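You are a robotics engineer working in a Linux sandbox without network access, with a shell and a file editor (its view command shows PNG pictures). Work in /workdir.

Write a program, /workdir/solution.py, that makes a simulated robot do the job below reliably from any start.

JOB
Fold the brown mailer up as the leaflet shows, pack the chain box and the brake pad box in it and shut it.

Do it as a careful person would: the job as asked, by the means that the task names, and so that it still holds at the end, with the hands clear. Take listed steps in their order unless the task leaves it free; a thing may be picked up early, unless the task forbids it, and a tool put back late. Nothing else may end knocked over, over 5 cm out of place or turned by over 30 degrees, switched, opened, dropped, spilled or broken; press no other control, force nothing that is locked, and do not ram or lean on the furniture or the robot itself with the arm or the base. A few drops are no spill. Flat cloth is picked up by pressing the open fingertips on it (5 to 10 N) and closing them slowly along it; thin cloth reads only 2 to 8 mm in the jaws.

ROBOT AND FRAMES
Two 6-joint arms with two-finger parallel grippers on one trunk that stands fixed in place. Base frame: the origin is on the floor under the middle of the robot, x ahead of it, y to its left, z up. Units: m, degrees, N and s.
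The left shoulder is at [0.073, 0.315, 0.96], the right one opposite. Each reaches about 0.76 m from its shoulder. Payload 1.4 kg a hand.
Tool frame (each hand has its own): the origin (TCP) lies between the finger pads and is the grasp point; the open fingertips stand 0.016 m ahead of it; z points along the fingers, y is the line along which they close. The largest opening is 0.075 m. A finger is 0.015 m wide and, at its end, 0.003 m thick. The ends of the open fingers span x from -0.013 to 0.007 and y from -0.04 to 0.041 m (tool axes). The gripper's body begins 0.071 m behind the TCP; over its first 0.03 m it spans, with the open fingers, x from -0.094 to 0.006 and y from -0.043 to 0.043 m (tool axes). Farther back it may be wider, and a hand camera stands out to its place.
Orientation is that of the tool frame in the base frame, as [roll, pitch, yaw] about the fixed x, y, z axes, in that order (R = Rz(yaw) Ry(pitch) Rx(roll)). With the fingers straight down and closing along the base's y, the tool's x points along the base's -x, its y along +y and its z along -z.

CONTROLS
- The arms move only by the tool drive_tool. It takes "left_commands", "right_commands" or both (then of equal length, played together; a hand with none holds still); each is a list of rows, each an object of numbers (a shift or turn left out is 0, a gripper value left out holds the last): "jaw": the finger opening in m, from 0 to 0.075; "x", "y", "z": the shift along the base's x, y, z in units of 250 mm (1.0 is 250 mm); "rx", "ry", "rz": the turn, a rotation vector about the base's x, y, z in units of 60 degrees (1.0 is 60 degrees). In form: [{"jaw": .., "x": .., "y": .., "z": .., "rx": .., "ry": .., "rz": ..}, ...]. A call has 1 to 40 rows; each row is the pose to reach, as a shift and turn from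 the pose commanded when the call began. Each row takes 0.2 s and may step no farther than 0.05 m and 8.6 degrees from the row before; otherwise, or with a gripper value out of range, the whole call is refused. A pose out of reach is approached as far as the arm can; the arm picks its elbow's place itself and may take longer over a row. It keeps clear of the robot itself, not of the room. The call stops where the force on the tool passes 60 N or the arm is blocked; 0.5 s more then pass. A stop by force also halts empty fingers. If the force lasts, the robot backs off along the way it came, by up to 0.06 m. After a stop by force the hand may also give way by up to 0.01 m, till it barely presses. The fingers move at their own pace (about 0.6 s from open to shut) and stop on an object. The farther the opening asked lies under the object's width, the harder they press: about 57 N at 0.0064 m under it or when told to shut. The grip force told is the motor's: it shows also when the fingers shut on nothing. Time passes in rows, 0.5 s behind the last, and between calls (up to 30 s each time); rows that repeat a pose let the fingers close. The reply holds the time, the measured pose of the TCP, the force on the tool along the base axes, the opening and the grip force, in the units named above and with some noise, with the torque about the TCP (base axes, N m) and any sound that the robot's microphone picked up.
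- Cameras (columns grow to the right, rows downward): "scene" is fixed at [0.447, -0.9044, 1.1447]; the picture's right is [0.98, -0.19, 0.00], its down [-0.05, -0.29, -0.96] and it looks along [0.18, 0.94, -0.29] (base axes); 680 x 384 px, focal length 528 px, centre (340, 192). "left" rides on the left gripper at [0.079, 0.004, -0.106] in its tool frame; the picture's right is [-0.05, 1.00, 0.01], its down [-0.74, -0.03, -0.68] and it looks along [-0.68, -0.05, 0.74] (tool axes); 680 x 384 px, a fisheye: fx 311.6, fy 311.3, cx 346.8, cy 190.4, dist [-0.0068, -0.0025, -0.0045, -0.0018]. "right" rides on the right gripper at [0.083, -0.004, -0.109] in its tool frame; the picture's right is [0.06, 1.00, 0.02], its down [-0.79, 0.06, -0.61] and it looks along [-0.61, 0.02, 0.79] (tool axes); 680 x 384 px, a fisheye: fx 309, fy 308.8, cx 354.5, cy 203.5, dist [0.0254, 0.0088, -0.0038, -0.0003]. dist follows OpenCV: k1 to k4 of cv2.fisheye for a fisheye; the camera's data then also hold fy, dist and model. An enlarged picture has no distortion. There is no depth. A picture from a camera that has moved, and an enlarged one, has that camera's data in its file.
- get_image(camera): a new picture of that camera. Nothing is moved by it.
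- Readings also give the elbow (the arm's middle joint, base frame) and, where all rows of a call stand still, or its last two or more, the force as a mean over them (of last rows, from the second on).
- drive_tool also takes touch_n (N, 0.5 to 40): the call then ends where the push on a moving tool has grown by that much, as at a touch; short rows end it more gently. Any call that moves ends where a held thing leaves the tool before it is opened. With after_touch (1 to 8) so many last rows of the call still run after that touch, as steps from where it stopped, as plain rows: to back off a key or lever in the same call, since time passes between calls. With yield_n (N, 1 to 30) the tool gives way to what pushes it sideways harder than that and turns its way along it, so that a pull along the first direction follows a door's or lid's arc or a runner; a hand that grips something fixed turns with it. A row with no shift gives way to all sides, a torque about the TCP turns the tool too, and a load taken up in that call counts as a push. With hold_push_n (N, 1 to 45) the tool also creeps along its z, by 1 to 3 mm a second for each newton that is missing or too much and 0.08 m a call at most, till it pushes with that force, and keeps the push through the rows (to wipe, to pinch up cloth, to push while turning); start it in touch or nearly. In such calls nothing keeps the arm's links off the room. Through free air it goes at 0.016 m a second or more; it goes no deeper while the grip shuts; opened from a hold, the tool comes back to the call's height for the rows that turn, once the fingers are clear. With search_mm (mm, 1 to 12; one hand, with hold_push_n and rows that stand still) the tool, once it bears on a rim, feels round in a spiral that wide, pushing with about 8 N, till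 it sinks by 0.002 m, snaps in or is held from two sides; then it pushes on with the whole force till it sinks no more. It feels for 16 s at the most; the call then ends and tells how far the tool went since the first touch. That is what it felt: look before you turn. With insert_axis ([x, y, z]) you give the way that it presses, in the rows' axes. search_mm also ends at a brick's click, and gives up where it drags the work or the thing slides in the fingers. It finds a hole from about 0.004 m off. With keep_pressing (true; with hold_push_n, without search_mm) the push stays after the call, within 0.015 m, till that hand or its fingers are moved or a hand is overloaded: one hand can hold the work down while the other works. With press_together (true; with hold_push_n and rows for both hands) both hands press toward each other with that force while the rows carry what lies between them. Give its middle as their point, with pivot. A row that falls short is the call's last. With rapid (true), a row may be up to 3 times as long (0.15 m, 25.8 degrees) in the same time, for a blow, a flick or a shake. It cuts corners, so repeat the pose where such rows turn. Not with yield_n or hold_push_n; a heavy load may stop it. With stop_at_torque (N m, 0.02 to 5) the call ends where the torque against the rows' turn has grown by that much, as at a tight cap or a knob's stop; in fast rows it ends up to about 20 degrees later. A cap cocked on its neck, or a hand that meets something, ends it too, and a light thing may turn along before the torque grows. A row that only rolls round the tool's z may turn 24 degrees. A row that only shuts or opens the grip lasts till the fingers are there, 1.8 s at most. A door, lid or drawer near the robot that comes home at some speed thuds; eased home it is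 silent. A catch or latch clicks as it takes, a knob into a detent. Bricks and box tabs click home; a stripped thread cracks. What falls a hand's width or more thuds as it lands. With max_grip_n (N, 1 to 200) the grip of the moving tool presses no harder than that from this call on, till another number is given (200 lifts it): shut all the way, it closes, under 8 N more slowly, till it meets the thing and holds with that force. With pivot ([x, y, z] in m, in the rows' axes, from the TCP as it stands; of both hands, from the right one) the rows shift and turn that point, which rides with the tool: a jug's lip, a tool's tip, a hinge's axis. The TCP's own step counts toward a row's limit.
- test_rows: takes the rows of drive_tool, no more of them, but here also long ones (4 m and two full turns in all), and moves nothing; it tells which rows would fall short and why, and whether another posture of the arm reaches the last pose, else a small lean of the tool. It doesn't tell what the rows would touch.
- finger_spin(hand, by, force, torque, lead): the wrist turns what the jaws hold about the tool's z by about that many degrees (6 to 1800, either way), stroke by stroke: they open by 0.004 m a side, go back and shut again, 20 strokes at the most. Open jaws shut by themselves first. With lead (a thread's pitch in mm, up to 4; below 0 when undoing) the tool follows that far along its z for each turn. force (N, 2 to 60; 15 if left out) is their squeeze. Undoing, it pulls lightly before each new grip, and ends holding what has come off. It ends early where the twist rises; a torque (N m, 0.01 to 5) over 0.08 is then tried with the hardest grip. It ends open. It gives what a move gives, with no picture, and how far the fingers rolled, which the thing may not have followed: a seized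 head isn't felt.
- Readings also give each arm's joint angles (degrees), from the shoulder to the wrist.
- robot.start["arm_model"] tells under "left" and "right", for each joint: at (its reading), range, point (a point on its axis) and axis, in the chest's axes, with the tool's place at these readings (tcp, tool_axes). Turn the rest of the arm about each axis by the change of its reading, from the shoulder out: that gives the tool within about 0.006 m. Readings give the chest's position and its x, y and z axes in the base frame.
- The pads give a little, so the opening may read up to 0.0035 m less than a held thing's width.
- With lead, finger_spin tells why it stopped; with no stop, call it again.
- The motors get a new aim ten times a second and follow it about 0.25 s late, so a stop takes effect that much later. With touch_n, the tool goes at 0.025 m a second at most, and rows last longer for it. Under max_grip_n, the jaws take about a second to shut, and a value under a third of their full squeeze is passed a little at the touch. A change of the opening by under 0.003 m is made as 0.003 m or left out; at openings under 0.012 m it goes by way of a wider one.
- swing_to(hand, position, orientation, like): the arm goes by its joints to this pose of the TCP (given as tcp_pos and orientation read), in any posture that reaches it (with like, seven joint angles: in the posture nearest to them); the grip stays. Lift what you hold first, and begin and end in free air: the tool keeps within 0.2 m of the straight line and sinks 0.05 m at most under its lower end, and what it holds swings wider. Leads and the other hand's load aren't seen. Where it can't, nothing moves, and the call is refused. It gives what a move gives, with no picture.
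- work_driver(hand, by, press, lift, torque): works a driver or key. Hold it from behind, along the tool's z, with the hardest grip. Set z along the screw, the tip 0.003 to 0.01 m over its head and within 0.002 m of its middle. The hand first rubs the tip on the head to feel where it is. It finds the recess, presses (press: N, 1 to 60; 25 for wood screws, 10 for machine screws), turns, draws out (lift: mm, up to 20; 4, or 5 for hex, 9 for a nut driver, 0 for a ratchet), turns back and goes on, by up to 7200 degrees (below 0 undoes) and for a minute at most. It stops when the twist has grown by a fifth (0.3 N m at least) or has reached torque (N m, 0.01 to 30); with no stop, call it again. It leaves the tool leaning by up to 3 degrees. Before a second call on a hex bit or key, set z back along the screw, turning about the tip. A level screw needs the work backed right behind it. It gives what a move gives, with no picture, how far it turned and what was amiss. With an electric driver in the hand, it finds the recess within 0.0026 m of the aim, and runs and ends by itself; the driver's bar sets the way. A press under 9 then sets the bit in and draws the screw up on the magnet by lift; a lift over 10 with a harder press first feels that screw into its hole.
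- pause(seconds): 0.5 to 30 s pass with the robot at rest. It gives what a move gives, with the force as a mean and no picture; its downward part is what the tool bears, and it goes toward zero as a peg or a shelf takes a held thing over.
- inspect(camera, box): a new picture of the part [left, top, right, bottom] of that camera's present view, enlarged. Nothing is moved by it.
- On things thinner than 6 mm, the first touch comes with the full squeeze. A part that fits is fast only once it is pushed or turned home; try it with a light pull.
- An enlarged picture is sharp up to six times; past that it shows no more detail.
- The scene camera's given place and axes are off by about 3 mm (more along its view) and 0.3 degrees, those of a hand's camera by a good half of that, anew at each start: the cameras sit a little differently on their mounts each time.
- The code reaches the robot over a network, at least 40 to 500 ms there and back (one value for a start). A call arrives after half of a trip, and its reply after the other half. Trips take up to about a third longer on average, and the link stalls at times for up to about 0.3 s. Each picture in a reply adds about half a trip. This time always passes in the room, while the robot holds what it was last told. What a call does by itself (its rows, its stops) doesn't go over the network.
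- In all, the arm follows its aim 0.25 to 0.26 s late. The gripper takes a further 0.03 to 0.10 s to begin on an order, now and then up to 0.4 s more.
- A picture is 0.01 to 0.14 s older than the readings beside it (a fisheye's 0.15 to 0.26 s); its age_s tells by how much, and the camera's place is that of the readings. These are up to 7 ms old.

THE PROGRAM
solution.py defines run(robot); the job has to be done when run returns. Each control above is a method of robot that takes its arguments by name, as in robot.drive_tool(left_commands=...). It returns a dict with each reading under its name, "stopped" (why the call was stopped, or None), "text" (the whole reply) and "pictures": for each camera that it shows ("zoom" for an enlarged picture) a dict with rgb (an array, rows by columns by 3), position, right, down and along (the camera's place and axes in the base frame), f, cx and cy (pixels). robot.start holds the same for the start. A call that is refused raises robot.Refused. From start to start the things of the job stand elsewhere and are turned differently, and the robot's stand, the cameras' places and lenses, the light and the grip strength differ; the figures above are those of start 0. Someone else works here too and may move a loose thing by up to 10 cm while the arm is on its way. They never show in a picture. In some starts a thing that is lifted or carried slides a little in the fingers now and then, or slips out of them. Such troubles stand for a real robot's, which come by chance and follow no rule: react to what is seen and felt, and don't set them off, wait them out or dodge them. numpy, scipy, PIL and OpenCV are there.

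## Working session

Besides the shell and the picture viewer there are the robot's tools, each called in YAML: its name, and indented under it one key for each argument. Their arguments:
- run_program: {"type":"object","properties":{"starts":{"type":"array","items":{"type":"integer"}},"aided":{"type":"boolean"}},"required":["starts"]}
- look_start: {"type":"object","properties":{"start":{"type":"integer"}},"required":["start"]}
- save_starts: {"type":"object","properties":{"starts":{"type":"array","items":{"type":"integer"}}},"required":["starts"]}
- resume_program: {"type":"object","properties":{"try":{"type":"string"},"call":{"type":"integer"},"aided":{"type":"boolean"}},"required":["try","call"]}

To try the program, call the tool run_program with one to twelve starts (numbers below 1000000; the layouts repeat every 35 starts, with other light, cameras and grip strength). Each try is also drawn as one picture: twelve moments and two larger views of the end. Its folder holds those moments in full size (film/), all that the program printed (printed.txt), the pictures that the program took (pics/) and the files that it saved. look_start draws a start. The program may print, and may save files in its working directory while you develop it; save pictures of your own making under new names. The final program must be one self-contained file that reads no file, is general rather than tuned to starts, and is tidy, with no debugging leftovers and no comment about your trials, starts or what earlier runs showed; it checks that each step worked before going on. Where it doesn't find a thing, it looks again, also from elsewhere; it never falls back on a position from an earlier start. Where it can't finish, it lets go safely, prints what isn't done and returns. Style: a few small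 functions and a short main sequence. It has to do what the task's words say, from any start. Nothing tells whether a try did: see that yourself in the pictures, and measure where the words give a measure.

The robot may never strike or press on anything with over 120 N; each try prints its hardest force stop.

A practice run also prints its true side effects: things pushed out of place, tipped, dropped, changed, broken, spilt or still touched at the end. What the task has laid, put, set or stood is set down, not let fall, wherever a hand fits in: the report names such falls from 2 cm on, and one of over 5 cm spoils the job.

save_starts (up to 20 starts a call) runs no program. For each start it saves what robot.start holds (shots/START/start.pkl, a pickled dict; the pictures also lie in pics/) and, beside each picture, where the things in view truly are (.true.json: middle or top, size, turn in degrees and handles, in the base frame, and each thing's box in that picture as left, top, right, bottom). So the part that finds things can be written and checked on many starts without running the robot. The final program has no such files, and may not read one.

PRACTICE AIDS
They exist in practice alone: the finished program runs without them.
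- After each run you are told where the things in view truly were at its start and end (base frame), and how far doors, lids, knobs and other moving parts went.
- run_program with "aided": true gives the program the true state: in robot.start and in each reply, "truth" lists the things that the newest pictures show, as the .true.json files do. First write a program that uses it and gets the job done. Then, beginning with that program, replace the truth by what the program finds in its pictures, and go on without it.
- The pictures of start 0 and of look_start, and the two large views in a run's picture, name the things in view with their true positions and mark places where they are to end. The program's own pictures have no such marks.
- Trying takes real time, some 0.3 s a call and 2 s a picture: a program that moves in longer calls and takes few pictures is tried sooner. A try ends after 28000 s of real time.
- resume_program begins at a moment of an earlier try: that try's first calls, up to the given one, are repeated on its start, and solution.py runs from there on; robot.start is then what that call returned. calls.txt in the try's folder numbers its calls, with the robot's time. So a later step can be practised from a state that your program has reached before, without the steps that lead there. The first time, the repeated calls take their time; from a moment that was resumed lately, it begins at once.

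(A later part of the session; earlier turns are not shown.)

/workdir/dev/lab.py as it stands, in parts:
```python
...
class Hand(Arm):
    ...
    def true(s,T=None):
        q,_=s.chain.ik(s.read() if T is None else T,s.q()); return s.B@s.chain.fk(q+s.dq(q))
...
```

View /tmp/m.png

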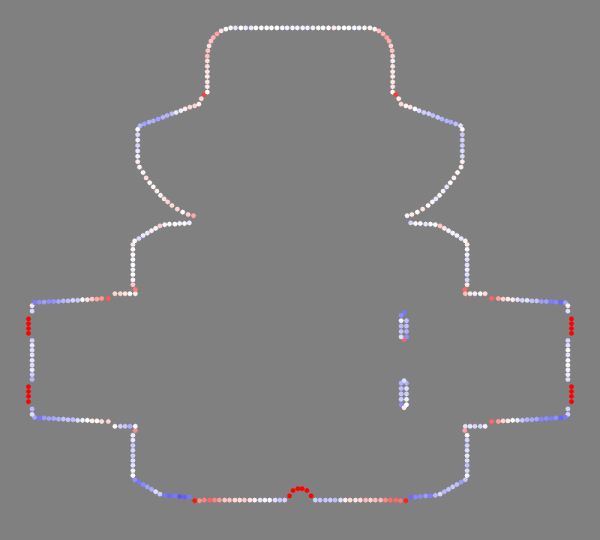

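```bash
cd /workdir && ls -la . dev runs && cat dev/lab.py dev/kin0.py
```

```text
.:
total 36
drwxr-xr-x  7 agent agent 4096 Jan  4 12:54 .
drwxr-xr-x 22 root  root  4096 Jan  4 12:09 ..
drwxr-xr-x  3 agent agent 4096 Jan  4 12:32 dev
drwxr-xr-x  2 agent agent 4096 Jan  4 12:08 pics
drwxr-xr-x 15 agent agent 4096 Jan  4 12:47 runs
drwxr-xr-x 37 agent agent 4096 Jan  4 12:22 shots
-rw-r--r--  1 agent agent 1039 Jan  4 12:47 solution.py
drwxr-xr-x  3 agent agent 4096 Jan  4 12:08 start0

dev:
total 56
drwxr-xr-x 3 agent agent 4096 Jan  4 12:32 .
drwxr-xr-x 7 agent agent 4096 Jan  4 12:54 ..
drwxr-xr-x 2 agent agent 4096 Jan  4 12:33 __pycache__
-rw-r--r-- 1 agent agent  971 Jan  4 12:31 cal1.pkl
-rw-r--r-- 1 agent agent  971 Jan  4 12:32 cal13.pkl
-rw-r--r-- 1 agent agent  971 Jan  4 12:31 cal24.pkl
-rw-r--r-- 1 agent agent  971 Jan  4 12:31 cal27.pkl
-rw-r--r-- 1 agent agent 2492 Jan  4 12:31 calfit.py
-rw-r--r-- 1 agent agent 1155 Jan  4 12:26 exp_cal.py
-rw-r--r-- 1 agent agent 2677 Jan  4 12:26 kin0.py
-rw-r--r-- 1 agent agent 5378 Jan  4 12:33 lab.py
-rw-r--r-- 1 agent agent  579 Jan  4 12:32 sheet.py
-rw-r--r-- 1 agent agent 3886 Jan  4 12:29 vis0.py

runs:
total 60
drwxr-xr-x 15 agent agent 4096 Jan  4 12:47 .
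drwxr-xr-x  7 agent agent 4096 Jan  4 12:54 ..
drwxr-xr-x  4 agent agent 4096 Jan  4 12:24 003_start11
drwxr-xr-x  4 agent agent 4096 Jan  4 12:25 004_start11
drwxr-xr-x  4 agent agent 4096 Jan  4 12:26 005_start33
drwxr-xr-x  4 agent agent 4096 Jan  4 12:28 006_start1
drwxr-xr-x  4 agent agent 4096 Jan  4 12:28 006_start13
drwxr-xr-x  4 agent agent 4096 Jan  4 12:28 006_start24
drwxr-xr-x  4 agent agent 4096 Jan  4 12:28 006_start27
drwxr-xr-x  4 agent agent 4096 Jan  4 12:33 007_start1
drwxr-xr-x  4 agent agent 4096 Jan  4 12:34 008_start1
drwxr-xr-x  4 agent agent 4096 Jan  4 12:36 009_start1
drwxr-xr-x  4 agent agent 4096 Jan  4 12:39 010_start1
drwxr-xr-x  4 agent agent 4096 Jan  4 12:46 011_start1
drwxr-xr-x  4 agent agent 4096 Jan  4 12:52 012_start1
import sys;sys.path.insert(0,'/workdir/dev')
from vis0 import *
np.set_printoptions(precision=1,suppress=True,linewidth=200)
inv=np.linalg.inv
def gravity(ch,q):
    T,P,A,L=ch.fk(q,True)
    pts=[(P[1]+P[2])/2,(P[2]+P[3])/2,(P[3]+P[4])/2,P[5]-0.04*T[:3,2],xf(T,np.array([-.04,0,-.09]))]
    ms=[1.47,.98,.47,.4,.7]
    tau=np.zeros(6)
    for j in range(6):
        for k in range(max(j-1,0),5): tau[j]+=A[j]@np.cross(pts[k]-P[j],[0,0,-9.81*ms[k]])
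    return tau
TIP=np.array([0.0015,0,0.016])
def tip(p,R,y=0):
    """pose (mailer frame, mm) of tool with tip point at p"""
    return pose(R,np.array(p)/1000-R@(TIP+[0,y/1000,0]))
def interp(A,B,f):
    R=Rot.from_rotvec(rotvec(B[:3,:3]@A[:3,:3].T)*f).as_matrix()@A[:3,:3]
    return pose(R,xf(A,TIP)*(1-f)+xf(B,TIP)*f-R@TIP)
class Hand(Arm):
    def __init__(s,lab,side,y):
        Arm.__init__(s,lab.robot,side); s.lab=lab; s.y=y; s.B=inv(lab.M)@se3(y[30:]*[1e-3,1e-3,1e-3,.01745,.01745,0]); s.qc=s.q(); s.goal=s.true(); s.jaw=s.r[side+'_grip_width']
    def dq(s,q): return s.y[:6]+s.y[12:18]*gravity(s.chain,q)
    def true(s,T=None):
        q,_=s.chain.ik(s.read() if T is None else T,s.q()); return s.B@s.chain.fk(q+s.dq(q))
    def tocmd(s,T):
        q,e=s.chain.ik(inv(s.B)@T,s.qc); q=q-s.dq(q); s.qc=q
        if e>1e-3 or s.chain.margin(q)<0: print('UNREACH',s.side,q,e)
        return s.chain.fk(q)
    def tipnow(s): return xf(s.true(),TIP)*1000
    def force(s): return s.lab.M[:3,:3].T@s.r[s.side+'_wrist_force']
    def path(s,Ts,v=0.03,w=7.5):
        out=[];A=s.goal
        for B in Ts:
            n=int(np.ceil(max(np.linalg.norm(xf(A,TIP)-xf(B,TIP))/v,np.degrees(np.linalg.norm(rotvec(B[:3,:3]@A[:3,:3].T)))/w,.5)))
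            out+=[interp(A,B,(i+1)/n) for i in range(n)];A=B
        return out
    def go(s,*Ts,v=0.03,w=7.5,jaw=None,**kw):
        return s.lab.drive({s:s.path(Ts,v,w)},{s:jaw},**kw)
    def by(s,d,**kw): return s.go(pose(np.eye(3),np.array(d)/1000)@s.goal,**kw)
SHORT=lambda n:''.join(w[0] for w in n.replace('brown mailer ','').split())
class Lab:
    def __init__(s,robot,st):
        s.robot=robot; x,s.M=pickle.load(open(f'/workdir/dev/cal{st}.pkl','rb'))
        if 'arm_model' not in robot.start: robot.start['arm_model']=pickle.load(open(f'/workdir/shots/{st}/start.pkl','rb'))['arm_model']
        s.scene=pickle.load(open(f'/workdir/shots/{st}/start.pkl','rb'))['pictures']['scene']
        s.L=Hand(s,'left',x[6:42]); s.R=Hand(s,'right',x[42:]); s.n=0; s.r=robot.start; s.calls=0; s.rec=[]
    def drive(s,paths,jaws={},**kw):
        n=max(len(p) for p in paths.values())
        for k in range(0,n,40):
            args={};new={}
            for h,p in paths.items():
                rows=[]
                for i in range(k,min(n,k+40)):
                    T=p[min(i,len(p)-1)]; C=h.tocmd(T)
                    r=dict(zip(('x','y','z','rx','ry','rz'),[*((C-h.cmd)[:3,3]/0.25),*(np.degrees(rotvec(C[:3,:3]@h.cmd[:3,:3].T))/60)]))
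                    j=jaws.get(h)
                    if j is not None: r['jaw']=(j if np.isscalar(j) else j[min(i,len(j)-1)])/1000
                    rows.append(r)
                args[h.side+'_commands']=rows;new[h]=(C,T)
            r=s.robot.drive_tool(**args,**kw); s.r=s.L.r=s.R.r=r; s.calls+=1
            extra=[l for l in r['text'].split('\n') if not l.startswith(('left_','right_','chest','time_s','left joints','right joints'))]
            if extra: print('   >>',extra)
            for h in paths:
                h.cmd,h.goal=new[h]; s.rec.append((h.side,h.qc,h.q(),r[h.side+'_wrist_force'],r[h.side+'_torque'],r['stopped']))
                if r['stopped'] or 'out of reach' in r['text'] or 'hold_push_n' in kw: h.cmd=h.read();h.goal=h.true()
            if r['stopped']: break
        return r
    def pause(s,t): s.r=s.L.r=s.R.r=s.robot.pause(seconds=t); s.calls+=1
    def state(s):
        T={t['name']:t for t in s.r.get('truth',[])}; out=''
        if 'brown mailer' in T:
            m=T['brown mailer']; s.mpose=inv(s.M)@pose(rot('z',m['yaw']),np.array(m['centre'])+[0,0,.0015])
            out=f"M{s.mpose[:3,3]*1000} yaw {np.degrees(rotvec(s.mpose[:3,:3])[2]):.0f} tilt {m.get('tilt')} "
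        s.ang={SHORT(n):t['now'] for n,t in T.items() if 'now' in t}
        return out+' '.join(f'{k}={v:.0f}' for k,v in sorted(s.ang.items()) if abs(v)>.5)
    def log(s,msg,*hands):
        print(f"#{s.calls} {s.r.get('time_s')} {msg}",*[f"{h.side[0]} {h.tipnow()} e{h.tipnow()-1000*xf(h.goal,TIP)} F{h.force()} w{1000*h.r[h.side+'_grip_width']:.1f}" for h in hands],s.state())
    def shot(s,P=(0,20,30),half=150,msg=''):
        sc=s.scene; u=project(sc,campose(sc),xf(s.M,np.array(P)/1000)); w=sc['f']*half/1000/np.linalg.norm(s.M[:3,3]-sc['position'])
        r=s.robot.inspect(camera='scene',box=[u[0]-w,u[1]-w,u[0]+w,u[1]+w]); s.calls+=1
        s.save(r['pictures']['zoom'],msg)
    def view(s,side,msg=''):
        s.save(s.robot.get_image(camera=side)['pictures'][side],msg); s.calls+=1
    def save(s,pic,msg):
        im=pic['rgb'][...,::-1].copy(); cv2.putText(im,f'{s.n} {msg}',(5,20),0,.6,(0,255,255),2); cv2.imwrite(f's{s.n:03d}.png',im); s.n+=1
def O(cam,lean=0,toward=0):
    """fingers down, camera boom toward azimuth cam (mailer frame); hand's body leans by lean toward azimuth 'toward'"""
    R=rot('z',cam)@np.diag([1.,-1,-1]); a=np.radians(toward)
    return rot([-np.sin(a),np.cos(a),0],lean)@R
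import numpy as np, cv2, pickle, time
from scipy.spatial.transform import Rotation as Rot
def rot(axis,deg): return Rot.from_rotvec(np.array({'x':(1,0,0),'y':(0,1,0),'z':(0,0,1)}[axis] if isinstance(axis,str) else axis,float)*np.radians(deg)).as_matrix()
def pose(R=np.eye(3),p=(0,0,0)):
    T=np.eye(4);T[:3,:3]=R;T[:3,3]=p;return T
def turn_about(point,axis,deg):
    R=cv2.Rodrigues(np.array(axis,float)*np.radians(deg))[0];return pose(R,point-R@point)
def rotvec(R): return Rot.from_matrix(R).as_rotvec()
DOWN=np.diag([-1.,1,-1])
J=[0,1,3,4,5,6]
class Chain:
    def __init__(s,start,side):
        m=start['arm_model'][side]; C=pose(np.array(start['chest axes']).T,start['chest position']); C[:3,:3]=Rot.from_matrix(C[:3,:3]).as_matrix()
        s.at=np.array(m['at'])[J]; s.range=np.array(m['range'])[J]
        s.point=np.array(m['point'])[J]@C[:3,:3].T+C[:3,3]; a=np.array(m['axis'])[J]@C[:3,:3].T; s.axis=a/np.linalg.norm(a,axis=1)[:,None]
        s.tool=C@pose(Rot.from_matrix(np.array(m['tool_axes']).T).as_matrix(),m['tcp'])
    def fk(s,q,full=False):
        T=np.eye(4);P=[];A=[];L=[]
        for p,a,d in zip(s.point,s.axis,q-s.at):
            P.append(T[:3,:3]@p+T[:3,3]);A.append(T[:3,:3]@a);T=T@turn_about(p,a,d);L.append(T)
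        T=T@s.tool
        return (T,np.array(P),np.array(A),L) if full else T
    def ik(s,T,q):
        q=np.array(q,float)
        for _ in range(60):
            F,P,A,_L=s.fk(q,True); e=np.r_[T[:3,3]-F[:3,3],0.2*rotvec(T[:3,:3]@F[:3,:3].T)]
            if np.linalg.norm(e)<1e-5: break
            Jm=np.c_[np.cross(A,F[:3,3]-P),0.2*A].T
            d=np.degrees(np.linalg.solve(Jm.T@Jm+1e-5*np.eye(6),Jm.T@e)); q+=d*min(1,20/abs(d).max())
        return q,np.linalg.norm(e)
    def margin(s,q): return min((q-s.range[:,0]).min(),(s.range[:,1]-q).min())
class Arm:
    def __init__(s,robot,side):
        s.robot=robot;s.side=side;s.r=robot.start;s.chain=Chain(robot.start,side);s.cmd=s.read()
    def read(s): return pose(Rot.from_euler('xyz',s.r[s.side+'_orientation'],degrees=True).as_matrix(),s.r[s.side+'_tcp_pos'])
    def q(s): return np.array(s.r[s.side+'_joint angles'])[J]
    def go(s,T,jaw=None,**kw):
        d=T[:3,3]-s.cmd[:3,3]; rv=np.degrees(rotvec(T[:3,:3]@s.cmd[:3,:3].T))
        n=int(max(np.linalg.norm(d)/0.04,np.linalg.norm(rv)/8,2))+1
        rows=[]
        for i in range(1,n+1):
            r=dict(zip(('x','y','z','rx','ry','rz'),[*(d*i/n/0.25),*(rv*i/n/60)]))
            if jaw is not None: r['jaw']=jaw
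            rows.append(r)
        s.r=s.robot.drive_tool(**{s.side+'_commands':rows},**kw); s.cmd=T
        if s.r['stopped']: print('STOP',s.r['stopped']); s.cmd=s.read()
        return s.r
```

```bash
cd /workdir && cat dev/vis0.py dev/calfit.py dev/exp_cal.py dev/sheet.py; cat solution.py
```

```text
from kin0 import *
HALF=[(0,277),(55.9,277),(64.1,275.2),(71.1,270.8),(75.5,263.8),(77.3,255.6),(77.3,221.1),(82.3,221.1),(82.3,214.1),(135.4,194.7),(135.4,162.9),(126.7,149.7),(117.8,138.8),(108.8,130.1),(99.9,124.1),(91.2,120.4),(82.3,119.2),(82.3,117),(90.1,117),(90.1,114.4),(114.8,112.7),(139.4,98.5),(139.4,60.5),(135.4,56.8),(135.4,55.3),(156.3,55.3),(156.3,51.3),(163.2,51.2),(223.4,47.8),(223.4,38.3),(226.3,36.5),(226.3,20.2),(223.4,18.4)]
HALF=HALF+[(x,-y) for x,y in HALF[:17:-1]]+[(10.5,-116.6),(7.4,-109.4),(0,-106.3)]
OUT=np.array(HALF+[(-x,y) for x,y in HALF[-2:0:-1]])/1000
def project(pic,C,P):
    d=(P-C[:3,3])@C[:3,:3]
    if 'dist' in pic:
        r=np.hypot(d[...,0],d[...,1]); th=np.arctan2(r,d[...,2]); k=pic['dist']; t2=th*th
        s=th*(1+t2*(k[0]+t2*(k[1]+t2*(k[2]+t2*k[3]))))/np.maximum(r,1e-9)
        s=np.where(th<1.3,s,1e6)
    else: s=1/np.maximum(d[...,2],1e-6)
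    return np.stack([pic['cx']-.5+pic['f']*s*d[...,0],pic['cy']-.5+pic.get('fy',pic['f'])*s*d[...,1]],-1)
def campose(pic): return pose(Rot.from_matrix(np.c_[pic['right'],pic['down'],pic['along']]).as_matrix(),pic['position'])
def samples(poly,step):
    P=[];N=[]
    for a,b in zip(poly,np.roll(poly,-1,0)):
        L=np.linalg.norm(b-a); n=int(L/step)
        for i in range(n):
            P.append(a+(b-a)*(i+.5)/n);N.append([-(b-a)[1]/L,(b-a)[0]/L])
    return np.c_[P,np.zeros(len(P))],np.c_[N,np.zeros(len(P))]
def xf(T,P): return P@T[:3,:3].T+T[:3,3]
def se3(v): return pose(cv2.Rodrigues(np.array(v[3:],float))[0],v[:3])
def lookup(im,uv): 
    sh=uv.shape[:-1]; uv=uv.reshape(-1,sh[-1],2).astype('f')
    return cv2.remap(im,uv[...,0],uv[...,1],cv2.INTER_LINEAR).reshape(sh+im.shape[2:])
SLOTS=[np.array([(84.2,17.1),(88.8,17.1),(88.8,39.5),(84.2,39.5)])/1000+[dx,dy] for dx in (0,-.173) for dy in (0,-.0566)]
def blank_samples():
    A=[samples(p,0.004) for p in [OUT]+SLOTS]
    return np.vstack([a[0] for a in A]),np.vstack([a[1] for a in A])
def fit_blank(pic,C,dbg=None):
    P,N=blank_samples()
    rgb=pic['rgb'].astype('f'); sm=cv2.GaussianBlur(rgb,(0,0),1.5)
    hue=(sm[...,0]-sm[...,1])/(sm[...,0]+sm[...,1]+30)
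    lum=sm.max(-1)
    green=((hue<-0.07)&(lum>40)).astype('f'); card=((hue>-0.04)&(lum>70)).astype('f')
    green=cv2.GaussianBlur(green,(0,0),1);card=cv2.GaussianBlur(card,(0,0),1)
    best=(-1,)
    for rz in np.arange(-8,8.1,2):
      for rx in np.arange(-8,8.1,.8):
        for ry in np.arange(-8,8.1,.8):
            C2=C@se3(np.r_[0,0,0,np.radians([rx,ry,rz])])
            sc=(lookup(card,project(pic,C2,P[::3]-.007*N[::3]))*lookup(green,project(pic,C2,P[::3]+.007*N[::3]))).sum()
            if sc>best[0]: best=(sc,C2)
    C=best[1]; C0=C
    red=cv2.GaussianBlur(rgb[...,0],(0,0),0.6)
    for rad in (12,8,5,3,2,2):
        u=project(pic,C,P); t=project(pic,C,P+np.cross([0,0,1],N)*1e-3)-u; n=np.c_[t[:,1],-t[:,0]]; n/=np.linalg.norm(n,axis=1)[:,None]+1e-12
        n*=np.sign(((project(pic,C,P+N*1e-3)-u)*n).sum(1))[:,None]
        s=np.arange(-rad-1,rad+1.01,.5); uv=u[:,None]+s[None,:,None]*n[:,None]
        pr=lookup(red,uv); g=pr[:,:-2]-pr[:,2:]
        w=lookup(card,uv-3*n[:,None])*lookup(cv2.dilate(green,np.ones((5,5))),uv+3*n[:,None]); g=g*(w[:,1:-1]>.3)
        k=np.clip(g.argmax(1),1,g.shape[1]-2); i=np.arange(len(k)); a,b,c=g[i,k-1],g[i,k],g[i,k+1]
        off=s[1:-1][k]+.5*np.clip((a-c)/(2*(a-2*b+c)-1e-6),-1,1)
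        ok=(b>10)&(u>3).all(1)&(u<[676,380]).all(1)
        tgt=u+off[:,None]*n
        for it in range(4):
            f=lambda C:((project(pic,C,P[ok])-tgt[ok])*n[ok]).sum(1)
            r=f(C); Jm=np.array([(f(C@se3(e*1e-5))-r)/1e-5 for e in np.eye(6)]).T
            w=1/(1+(r/(rad/5))**2)
            H=Jm.T@(Jm*w[:,None])
            C=C@se3(-np.linalg.solve(H+np.diag([1e4]*3+[1e2]*3),Jm.T@(w*r)))
    good=abs(r)<1
    return C,good.sum(),ok.sum(),r[good].std(),H,(P[ok][good],tgt[ok][good],n[ok][good])
import sys;sys.path.insert(0,'/workdir/dev')
from vis0 import *
from scipy.optimize import least_squares
np.set_printoptions(precision=2,suppress=True,linewidth=200)
def gravity(ch,q):
    T,P,A,L=ch.fk(q,True)
    pts=[(P[1]+P[2])/2,(P[2]+P[3])/2,(P[3]+P[4])/2,P[5]-0.04*T[:3,2],xf(T,np.array([-.04,0,-.09]))]
    ms=[1.47,.98,.47,.4,.7]
    tau=np.zeros(6)
    for j in range(6):
        for k in range(max(j-1,0),5): tau[j]+=A[j]@np.cross(pts[k]-P[j],[0,0,-9.81*ms[k]])
    return tau
for st in (24,27,1,13):
  am,s,M,out=pickle.load(open(f'/tmp/fit{st}.pkl','rb'))
  ch={h:Chain(s,h) for h in ('left','right')}
  prev={h:ch[h].at for h in ch}
  for o in out:
    o['dir']=np.sign(o['q']-prev[o['side']]);prev[o['side']]=o['q'];o['tau']=gravity(ch[o['side']],o['q'])
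    o['F']=np.linalg.inv(ch[o['side']].fk(o['q']))@campose(o['pic'])
  out=[o for o in out if o['g']>120 and o['g']>.85*o['n']]
  for o in out: o['L']=np.linalg.cholesky(np.linalg.inv(np.linalg.inv(o['H'])*.7**2+np.diag([3e-4]*3+[1e-3]*3)**2)).T
  for mode in sys.argv[1:]:
    def model(x,o):
        k=6+(o['side']=='right')*36; y=x[k:k+36]
        dq=y[:6]+y[12:18]*o['tau']+y[18:24]*o['dir']+y[24:30]*np.tanh(o['tau']/.05)
        return np.linalg.inv(M@se3(x[:6]*[1e-3,1e-3,1e-3,0,0,.01745]))@se3(y[30:]*[1e-3,1e-3,1e-3,.01745,.01745,0])@ch[o['side']].fk(o['q']+dq)@o['F']@se3(y[6:12]*([1e-3]*3+[.01745]*3))
    sig=np.r_[[1,1,1,1,1,1],np.tile(np.r_[[5]*6,[2]*3,[.2]*3,[1 if 'g' in mode else 1e-4]*6,[1 if 'd' in mode else 1e-4]*6,[1 if 's' in mode else 1e-4]*6,[3 if 'b' in mode else 1e-4]*6],2)]
    def res(x):
        R=[]
        for o in out:
            D=np.linalg.inv(o['C'])@model(x,o);R.append(o['L']@np.r_[D[:3,3],cv2.Rodrigues(D[:3,:3])[0].ravel()])
        return np.r_[np.concatenate(R),x/sig]
    x=np.zeros(78)
    for it in range(3):
        r=res(x);Jm=np.array([(res(x+e*1e-3)-r)/1e-3 for e in np.eye(78)]).T
        x-=np.linalg.lstsq(Jm,r,rcond=None)[0]
    E=[]
    for o in out:
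        X=np.linalg.inv(campose(o['pic']))@o['Tr'];A=M@model(x,o)@X;B=M@o['C']@X
        E.append(np.r_[1000*(A-B)[:3,3],np.degrees(rotvec(A[:3,:3]@B[:3,:3].T))])
    print(st,mode,len(out),'chi',res(x).std().round(2),'sd',np.std(E,0),'M',x[[0,1,2,5]])
    if len(mode)>1:
      for k in (6,42): print('  off',x[k:k+6],'cam',x[k+6:k+12],*[f'{n} {x[k+12+6*i:k+18+6*i]}' for i,n in enumerate('gdsb') if n in mode])
    pickle.dump((x,M@se3(x[:6]*[1e-3,1e-3,1e-3,0,0,.01745])),open(f'/workdir/dev/cal{st}.pkl','wb'))
def run(robot):
    s=robot.start
    m=[t for t in s['truth'] if t['name']=='brown mailer'][0]
    M=pose(rot('z',m['yaw']),m['centre'])
    rng=np.random.default_rng(1)
    log=[]
    for side,sg in (('left',1),('right',-1)):
        arm=Arm(robot,side); home=arm.cmd.copy()
        n=0
        while n<24:
            aim=(M@[rng.uniform(-.05,.05),rng.uniform(0,.12),0,1])[:3]
            az=np.degrees(np.arctan2(aim[1]-sg*.3,aim[0]-.06))
            R=rot('z',az)@rot('y',-rng.uniform(-10,45))@rot('x',rng.uniform(-25,25))@rot('z',rng.uniform(-100,100))@DOWN
            d=R@[-0.4,0,0.92]
            cam=aim-d*rng.uniform(.25,.42)
            T=pose(R,cam-R@[.08,0,-.107])
            q,e=arm.chain.ik(T,arm.q())
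            if e>1e-4 or arm.chain.margin(q)<8 or T[2,3]<0.84 or T[0,3]<0.28 or cam[0]<0.22 or sg*T[1,3]<-.15: continue
            if n==0: arm.go(pose(DOWN,[.33,sg*.3,1.0]))
            r=arm.go(T); im=robot.get_image(camera=side); n+=1
            log.append((side,{k:v for k,v in r.items() if k!='truth'},im['pictures'][side],T))
        arm.go(pose(DOWN,[.33,sg*.3,1.0]));arm.go(home)
    pickle.dump((s,log),open('log.pkl','wb'))
import sys,glob,cv2,numpy as np,os
d=sys.argv[1] if len(sys.argv)>1 and sys.argv[1]!='-' else sorted(glob.glob('/workdir/runs/*'))[-1]
fs=sorted(glob.glob(d+'/s[0-9]*.png'))
if len(sys.argv)>2: fs=[fs[i] for i in eval('np.r_['+sys.argv[2]+']') if i<len(fs)]
ims=[cv2.imread(f) for f in fs]
c=2 if len(ims)<=4 else 3
if len(ims)>6: ims=[cv2.resize(i,None,fx=.75,fy=.75,interpolation=cv2.INTER_AREA) for i in ims]
if len(ims)>12: c=4
while len(ims)%c: ims.append(ims[0]*0)
cv2.imwrite('/tmp/s.png',np.vstack([np.hstack(ims[i:i+c]) for i in range(0,len(ims),c)])); print(d,len(fs))
import sys;sys.path.insert(0,'/workdir/dev')
from lab import *
def run(robot):
    b=Lab(robot,1);L,R=b.L,b.R
    R.by([40,0,15]);R.by([0,0,0.1],jaw=0);b.shot([120,0,45],100);b.pause(1);b.log('free')
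    L.go(tip([-66,0,20],O(-90)),tip([-88,0,10],O(-90,20,180)),tip([-88,0,-10],O(-90,20,180)),v=.01)
    t=lambda x,z,lean=58:tip([x,0,z],O(-90,lean,0))
    x0=b.mpose[0,3]*1000+93.3
    def at(a,r=50,lean=None):
        c,s=np.cos(np.radians(a)),np.sin(np.radians(a))
        return t(x0+r*c+4*s,r*s-4*c-1.5,lean or np.clip(180-a,25,62))
    R.go(at(25,110,62))
    for a,hold in ((100,0),(165,0),(165,20),(182,0),(182,0),(182,20)):
        R.go(at(50,90),at(70,70),*[at(x) for x in np.linspace(90,a,8)],v=.01)
        if hold:b.pause(hold)
        b.log(f'{a}',R)
        if a>120 and hold: b.shot([70,0,45],100)
        R.go(*[at(x) for x in np.linspace(a,90,8)],at(70,70),at(50,90),at(25,110),v=.01);b.log(f'rel')
        b.pause(5);b.log('later')
    b.pause(30);b.log('later')
    b.pause(30);b.log('later')
    b.shot([70,0,45],100)
```

View /workdir/start0/pics/000_scene.png

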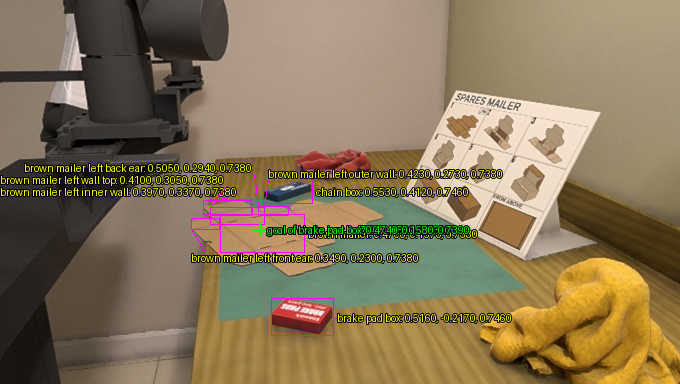

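```bash
cd /workdir && ls runs/012_start1 runs/012_start1/* | head -60; ls runs/003_start11 runs/003_start11/pics runs/004_start11 runs/005_start33; ls pics shots/0 shots/0/pics; cat shots/0/pics/*scene*.true.json | head -150
```

```text
runs/012_start1/calls.txt
runs/012_start1/film.png
runs/012_start1/printed.txt
runs/012_start1/s000.png
runs/012_start1/s001.png
runs/012_start1/s002.png
runs/012_start1/s003.png
runs/012_start1/solution.py

runs/012_start1:
calls.txt
film
film.png
pics
printed.txt
s000.png
s001.png
s002.png
s003.png
solution.py

runs/012_start1/film:
00_120s.png
01_126s.png
02_136s.png
03_158s.png
04_184s.png
05_195s.png
06_207s.png
07_218s.png
08_230s.png
09_299s.png
10_330s.png
11_330s.png

runs/012_start1/pics:
042_zoom.json
042_zoom.png
045_zoom.json
045_zoom.png
062_zoom.json
062_zoom.png
078_zoom.json
078_zoom.png
085_zoom.json
085_zoom.png
runs/003_start11:
all.png
blank.png
calls.txt
film
film.png
p0.png
p1.png
p2.png
p3.png
p4.png
p5.png
p6.png
p7.png
p8.png
pics
printed.txt
solution.py

runs/003_start11/pics:
000_left.json
000_left.png
000_right.json
000_right.png
000_scene.json
000_scene.png
001_zoom.json
001_zoom.png
002_zoom.json
002_zoom.png
003_zoom.json
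003_zoom.png
004_zoom.json
004_zoom.png
005_zoom.json
005_zoom.png
006_zoom.json
006_zoom.png
007_zoom.json
007_zoom.png
008_zoom.json
008_zoom.png
009_zoom.json
009_zoom.png
010_zoom.json
010_zoom.png
011_zoom.json
011_zoom.png

runs/004_start11:
calls.txt
film
film.png
g0.png
g1.png
g2.png
g3.png
g4.png
g5.png
g6.png
g7.png
h0.png
h1.png
h2.png
h3.png
h4.png
h5.png
h6.png
h7.png
log.pkl
pics
printed.txt
solution.py

runs/005_start33:
calls.txt
film
film.png
log.pkl
pics
printed.txt
solution.py
pics:

shots/0:
pics
start.pkl

shots/0/pics:
000_left.json
000_left.png
000_left.true.json
000_right.json
000_right.png
000_right.true.json
000_scene.json
000_scene.png
000_scene.true.json
{"time_s": 0.0, "things": [{"name": "brown mailer", "centre": [0.47, 0.157, 0.738], "size": [0.186, 0.108, 0.003], "yaw": -68.0, "tilt": 0, "foot_top_z": [0.736, 0.739], "box": [220, 214, 304, 252]}, {"name": "chain box", "centre": [0.553, 0.412, 0.746], "size": [0.125, 0.052, 0.019], "yaw": -140.0, "tilt": 0, "foot_top_z": [0.736, 0.755], "box": [263, 181, 312, 203]}, {"name": "brown mailer inside", "top": [0.474, 0.158, 0.739], "size": [0.142, 0.081], "yaw": -68.0}, {"name": "brake pad box", "centre": [0.516, -0.217, 0.746], "size": [0.077, 0.051, 0.018], "yaw": 149.0, "tilt": 0, "foot_top_z": [0.736, 0.755], "box": [271, 298, 333, 335]}, {"name": "brown mailer left inner wall", "centre": [0.397, 0.337, 0.738], "handles": [[0.388, 0.358, 0.738]], "moves": "turns", "axis": [0.93, 0.38, 0.0], "pivot": [0.409, 0.308, 0.738], "now": 0.0, "shut_open": [90.0, 0.0], "box": [203, 200, 251, 214]}, {"name": "brown mailer left wall top", "centre": [0.41, 0.305, 0.738], "moves": "turns", "axis": [0.93, 0.38, 0.0], "pivot": [0.411, 0.302, 0.738], "now": 0.0, "shut_open": [90.0, 0.0], "box": [210, 207, 252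, 215]}, {"name": "brown mailer left outer wall", "centre": [0.423, 0.273, 0.738], "moves": "turns", "axis": [0.93, 0.38, 0.0], "pivot": [0.435, 0.243, 0.738], "now": -0.0, "shut_open": [90.0, 0.0], "box": [210, 207, 264, 224]}, {"name": "brown mailer left front ear", "centre": [0.349, 0.23, 0.738], "handles": [[0.346, 0.249, 0.738]], "moves": "turns", "axis": [0.93, 0.38, 0.0], "pivot": [0.356, 0.208, 0.738], "now": -0.0, "shut_open": [90.0, 0.0], "box": [191, 218, 219, 229]}, {"name": "brown mailer left back ear", "centre": [0.505, 0.294, 0.738], "handles": [[0.495, 0.309, 0.738]], "moves": "turns", "axis": [0.93, 0.38, 0.0], "pivot": [0.516, 0.272, 0.738], "now": 0.0, "shut_open": [90.0, 0.0], "box": [258, 206, 288, 215]}]}
```

View /workdir/runs/003_start11/all.png

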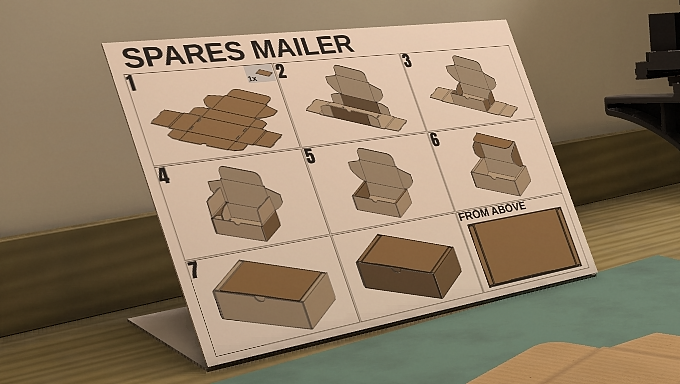

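View /workdir/runs/012_start1/film.png

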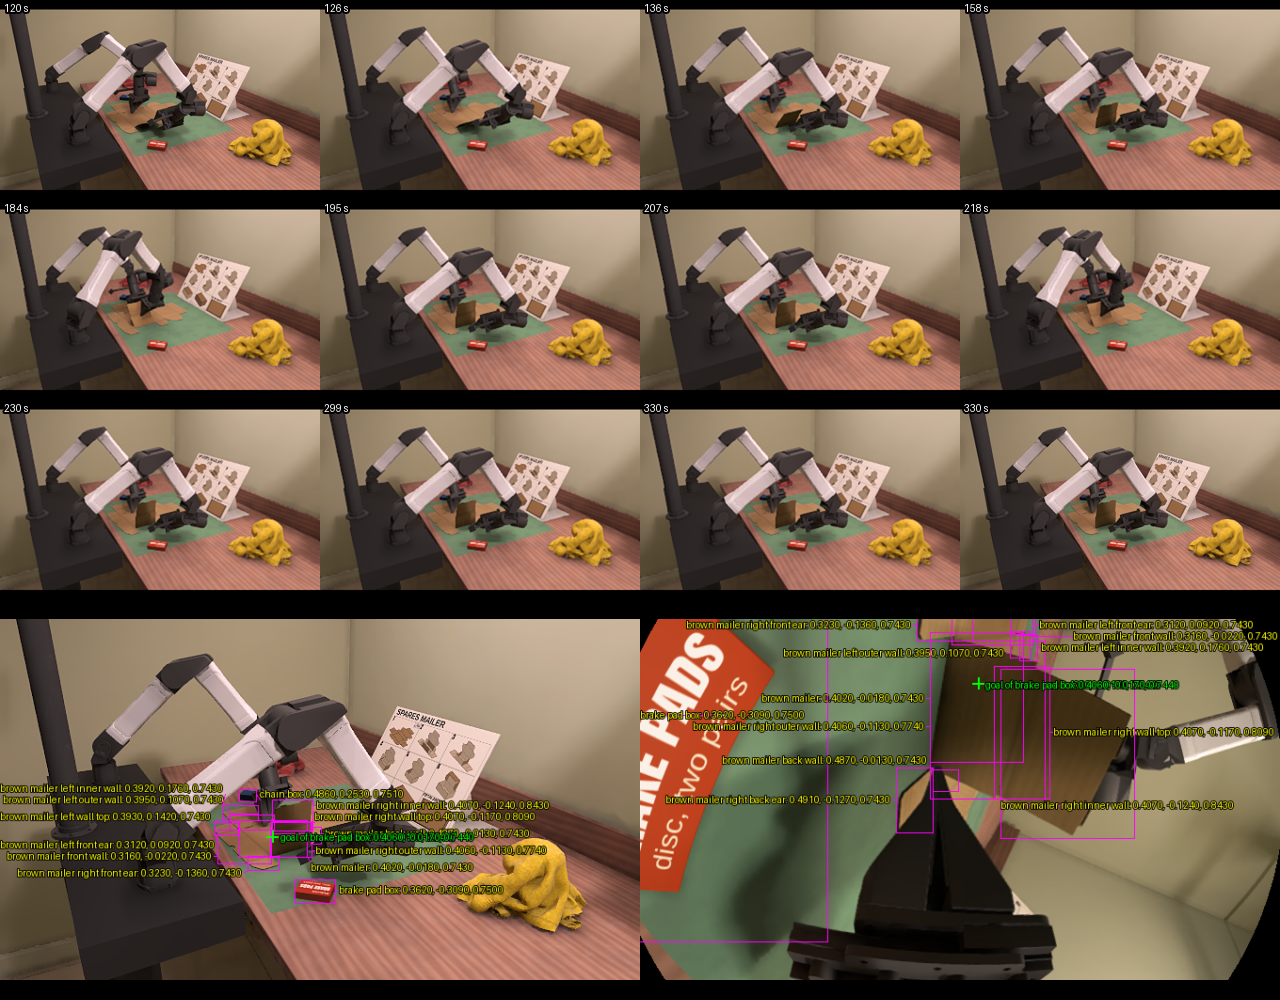

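View /workdir/runs/003_start11/blank.png

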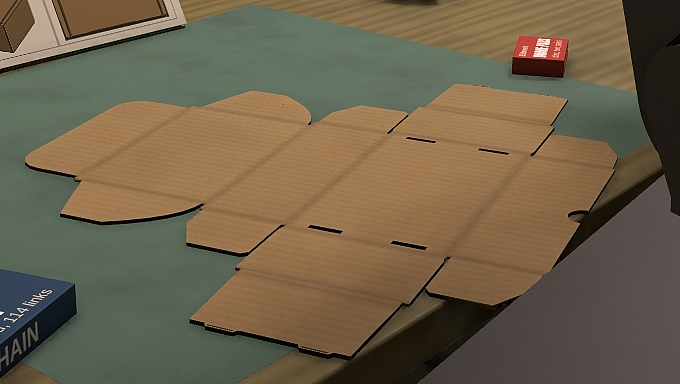

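```bash
cd /workdir && python -c "
import cv2,numpy as np
ims=[cv2.imread(f'runs/004_start11/g{i}.png') for i in (0,2,4,6)]+[cv2.imread(f'runs/004_start11/h{i}.png') for i in (0,2)]
cv2.imwrite('/tmp/s.png',np.vstack([np.hstack(ims[i:i+2]) for i in (0,2,4)]))
"; cat runs/004_start11/solution.py; cat > /tmp/lay.py <<'E'
import json,glob,numpy as np
for st in range(35):
    T={}
    for f in glob.glob(f'/workdir/shots/{st}/pics/*.true.json'):
        for t in json.load(open(f))['things']: T[t['name']]=t
    m=T['brown mailer'];c=np.array(m['centre'])
    print(st,(c[:2]*1000).round(),int(m['yaw']),*[(f"{n[0]} {((np.array(T[n]['centre'])-c)[:2]*1000).round()} {int(T[n]['yaw'])}" if n in T else '-') for n in('chain box','brake pad box')])
E
python /tmp/lay.py
```

```text
import cv2, numpy as np, time, pickle
from scipy.spatial.transform import Rotation as Rot
def run(robot):
    s=robot.start
    cmd={h:(np.array(s[h+'_tcp_pos']),Rot.from_euler('xyz',s[h+'_orientation'],degrees=True)) for h in ('left','right')}
    def go(h,p,R,jaw=None,**kw):
        p0,R0=cmd[h]; d=np.array(p)-p0; rv=(R*R0.inv()).as_rotvec(degrees=True)
        n=int(max(np.linalg.norm(d)/0.04,np.linalg.norm(rv)/8,3))+1
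        rows=[]
        for i in range(1,n+1):
            f=i/n
            r=dict(zip(('x','y','z','rx','ry','rz'),[*(d*f/0.25),*(rv*f/60)]))
            if jaw is not None: r['jaw']=jaw
            rows.append(r)
        t=time.time()
        r=robot.drive_tool(**{h+'_commands':rows},**kw)
        cmd[h]=(np.array(p),R)
        print('cmd',p,R.as_euler('xyz',degrees=True).round(1),'real',round(time.time()-t,2),r.keys(),list(r.get('pictures',{})));print(r['text'])
        return r
    sc=s['pictures']['scene']
    log=[]
    def zoom(name,P,half):
        d=np.array(P)-sc['position']; z=d@sc['along']; u=sc['cx']+sc['f']*(d@sc['right'])/z; v=sc['cy']+sc['f']*(d@sc['down'])/z
        w=sc['f']*half/z
        t=time.time()
        r=robot.inspect(camera='scene',box=[u-w,v-w,u+w,v+w])
        print('zoom real',time.time()-t,r.keys())
        cv2.imwrite(name+'.png',r['pictures']['zoom']['rgb'][...,::-1])
        return r['pictures']['zoom']
    D=Rot.from_euler('xyz',[180,0,180],degrees=True)
    P=np.array([0.36,0.15,0.9])
    az=np.degrees(np.arctan2(P[1]-sc['position'][1],P[0]-sc['position'][0]))
    k=0
    for jaw in (0.075,0.0):
      for yaw in (az,az+90,az+45,az-90):
        r=go('left',P,Rot.from_euler('z',yaw,degrees=True)*D,jaw)
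        a=zoom(f'g{k}',P+[0,0,0.09],0.13); b=zoom(f'h{k}',P+[0,0,0.03],0.055);k+=1
        log.append(({k:v for k,v in r.items() if k!='pictures'},a,b))
    t=time.time()
    r=robot.get_image(camera='left'); print(time.time()-t,r.keys(),r['text'])
    r=robot.pause(seconds=0.5); print(r['text'],r.keys())
    pickle.dump(log,open('log.pkl','wb'))
    print('.'*3000)
0 [470. 157.] -68 c [ 83. 255.] -140 b [  46. -374.] 149
1 [404. -23.] -88 c [ 82. 276.] 136 b [ -42. -286.] 136
2 [451.  57.] -143 c [-93. 370.] -54 b [ -55. -290.] -115
3 [366. 126.] -100 c [-48. 278.] 24 b [  25. -290.] 44
4 [471.   8.] -140 c [ 19. 362.] -120 b [  10. -369.] 24
5 [462.  50.] -74 c [-60. 367.] 90 b [ -36. -370.] 96
6 [375. 171.] -54 c [ -6. 299.] 4 b [  -6. -432.] 85
7 [ 392. -135.] -43 c [ 10. 372.] -143 b [  43. -303.] 167
8 [462. 122.] -120 c [ 41. 269.] 71 b [  53. -361.] 27
9 [423. -14.] -59 c [-58. 398.] 170 b [ -30. -211.] -36
10 [331.  26.] -104 c [-61. 387.] -180 b [  82. -260.] 34
11 [388.   0.] -80 c [ 77. 323.] -77 b [  56. -307.] -68
12 [468. 126.] -135 c [  3. 248.] 92 b [  20. -431.] -13
13 [421.  18.] -94 c [-11. 414.] -71 b [   4. -284.] -121
14 [383. -99.] -51 c [-23. 333.] 178 b [-104. -283.] 62
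15 [436.  67.] -141 c [ 31. 272.] 106 b [ -30. -460.] 154
16 [433. -44.] -67 c [-19. 361.] 47 b [  -1. -222.] -72
17 [475.  72.] -112 c [ 29. 301.] -122 b [ -29. -357.] -26
18 [447.  16.] -114 c [ -1. 362.] 45 b [   5. -332.] 45
19 [476. -62.] -111 c [-71. 415.] 10 b [  20. -226.] 78
20 [443. -18.] -66 c [-117.  286.] -31 b [  -4. -312.] -1
21 [421. -71.] -110 c [-15. 344.] -65 b [ -15. -323.] -113
22 [387.  28.] -116 c [ 96. 340.] 144 b [  48. -365.] -131
23 [401. -46.] -98 c [-12. 328.] 46 b [ 106. -299.] -102
24 [466.  10.] -93 c [ 70. 370.] -96 b [   3. -294.] 110
25 [368.  95.] -106 c [ 50. 332.] -155 b [   9. -356.] 148
26 [429.  42.] -78 c [ 29. 288.] -180 b [  61. -282.] -134
27 [391.  82.] -97 c [-66. 290.] -96 b [   4. -361.] 127
28 [364. -74.] -96 c [  5. 318.] 86 b [ -46. -362.] -3
29 [464.  22.] -128 c [-29. 307.] 64 b [ -61. -349.] 46
30 [339. 120.] -49 c [ 14. 264.] 65 b [  72. -429.] -107
31 [400.  -8.] -179 c [-27. 244.] -19 b [ -52. -394.] 125
32 [482. 153.] -96 c [-17. 314.] 177 b [  41. -341.] -57
33 [460. -50.] -61 c [ 77. 322.] -50 b [  41. -362.] 167
34 [480.  45.] -55 c [-90. 279.] -47 b [  22. -389.] -163
```

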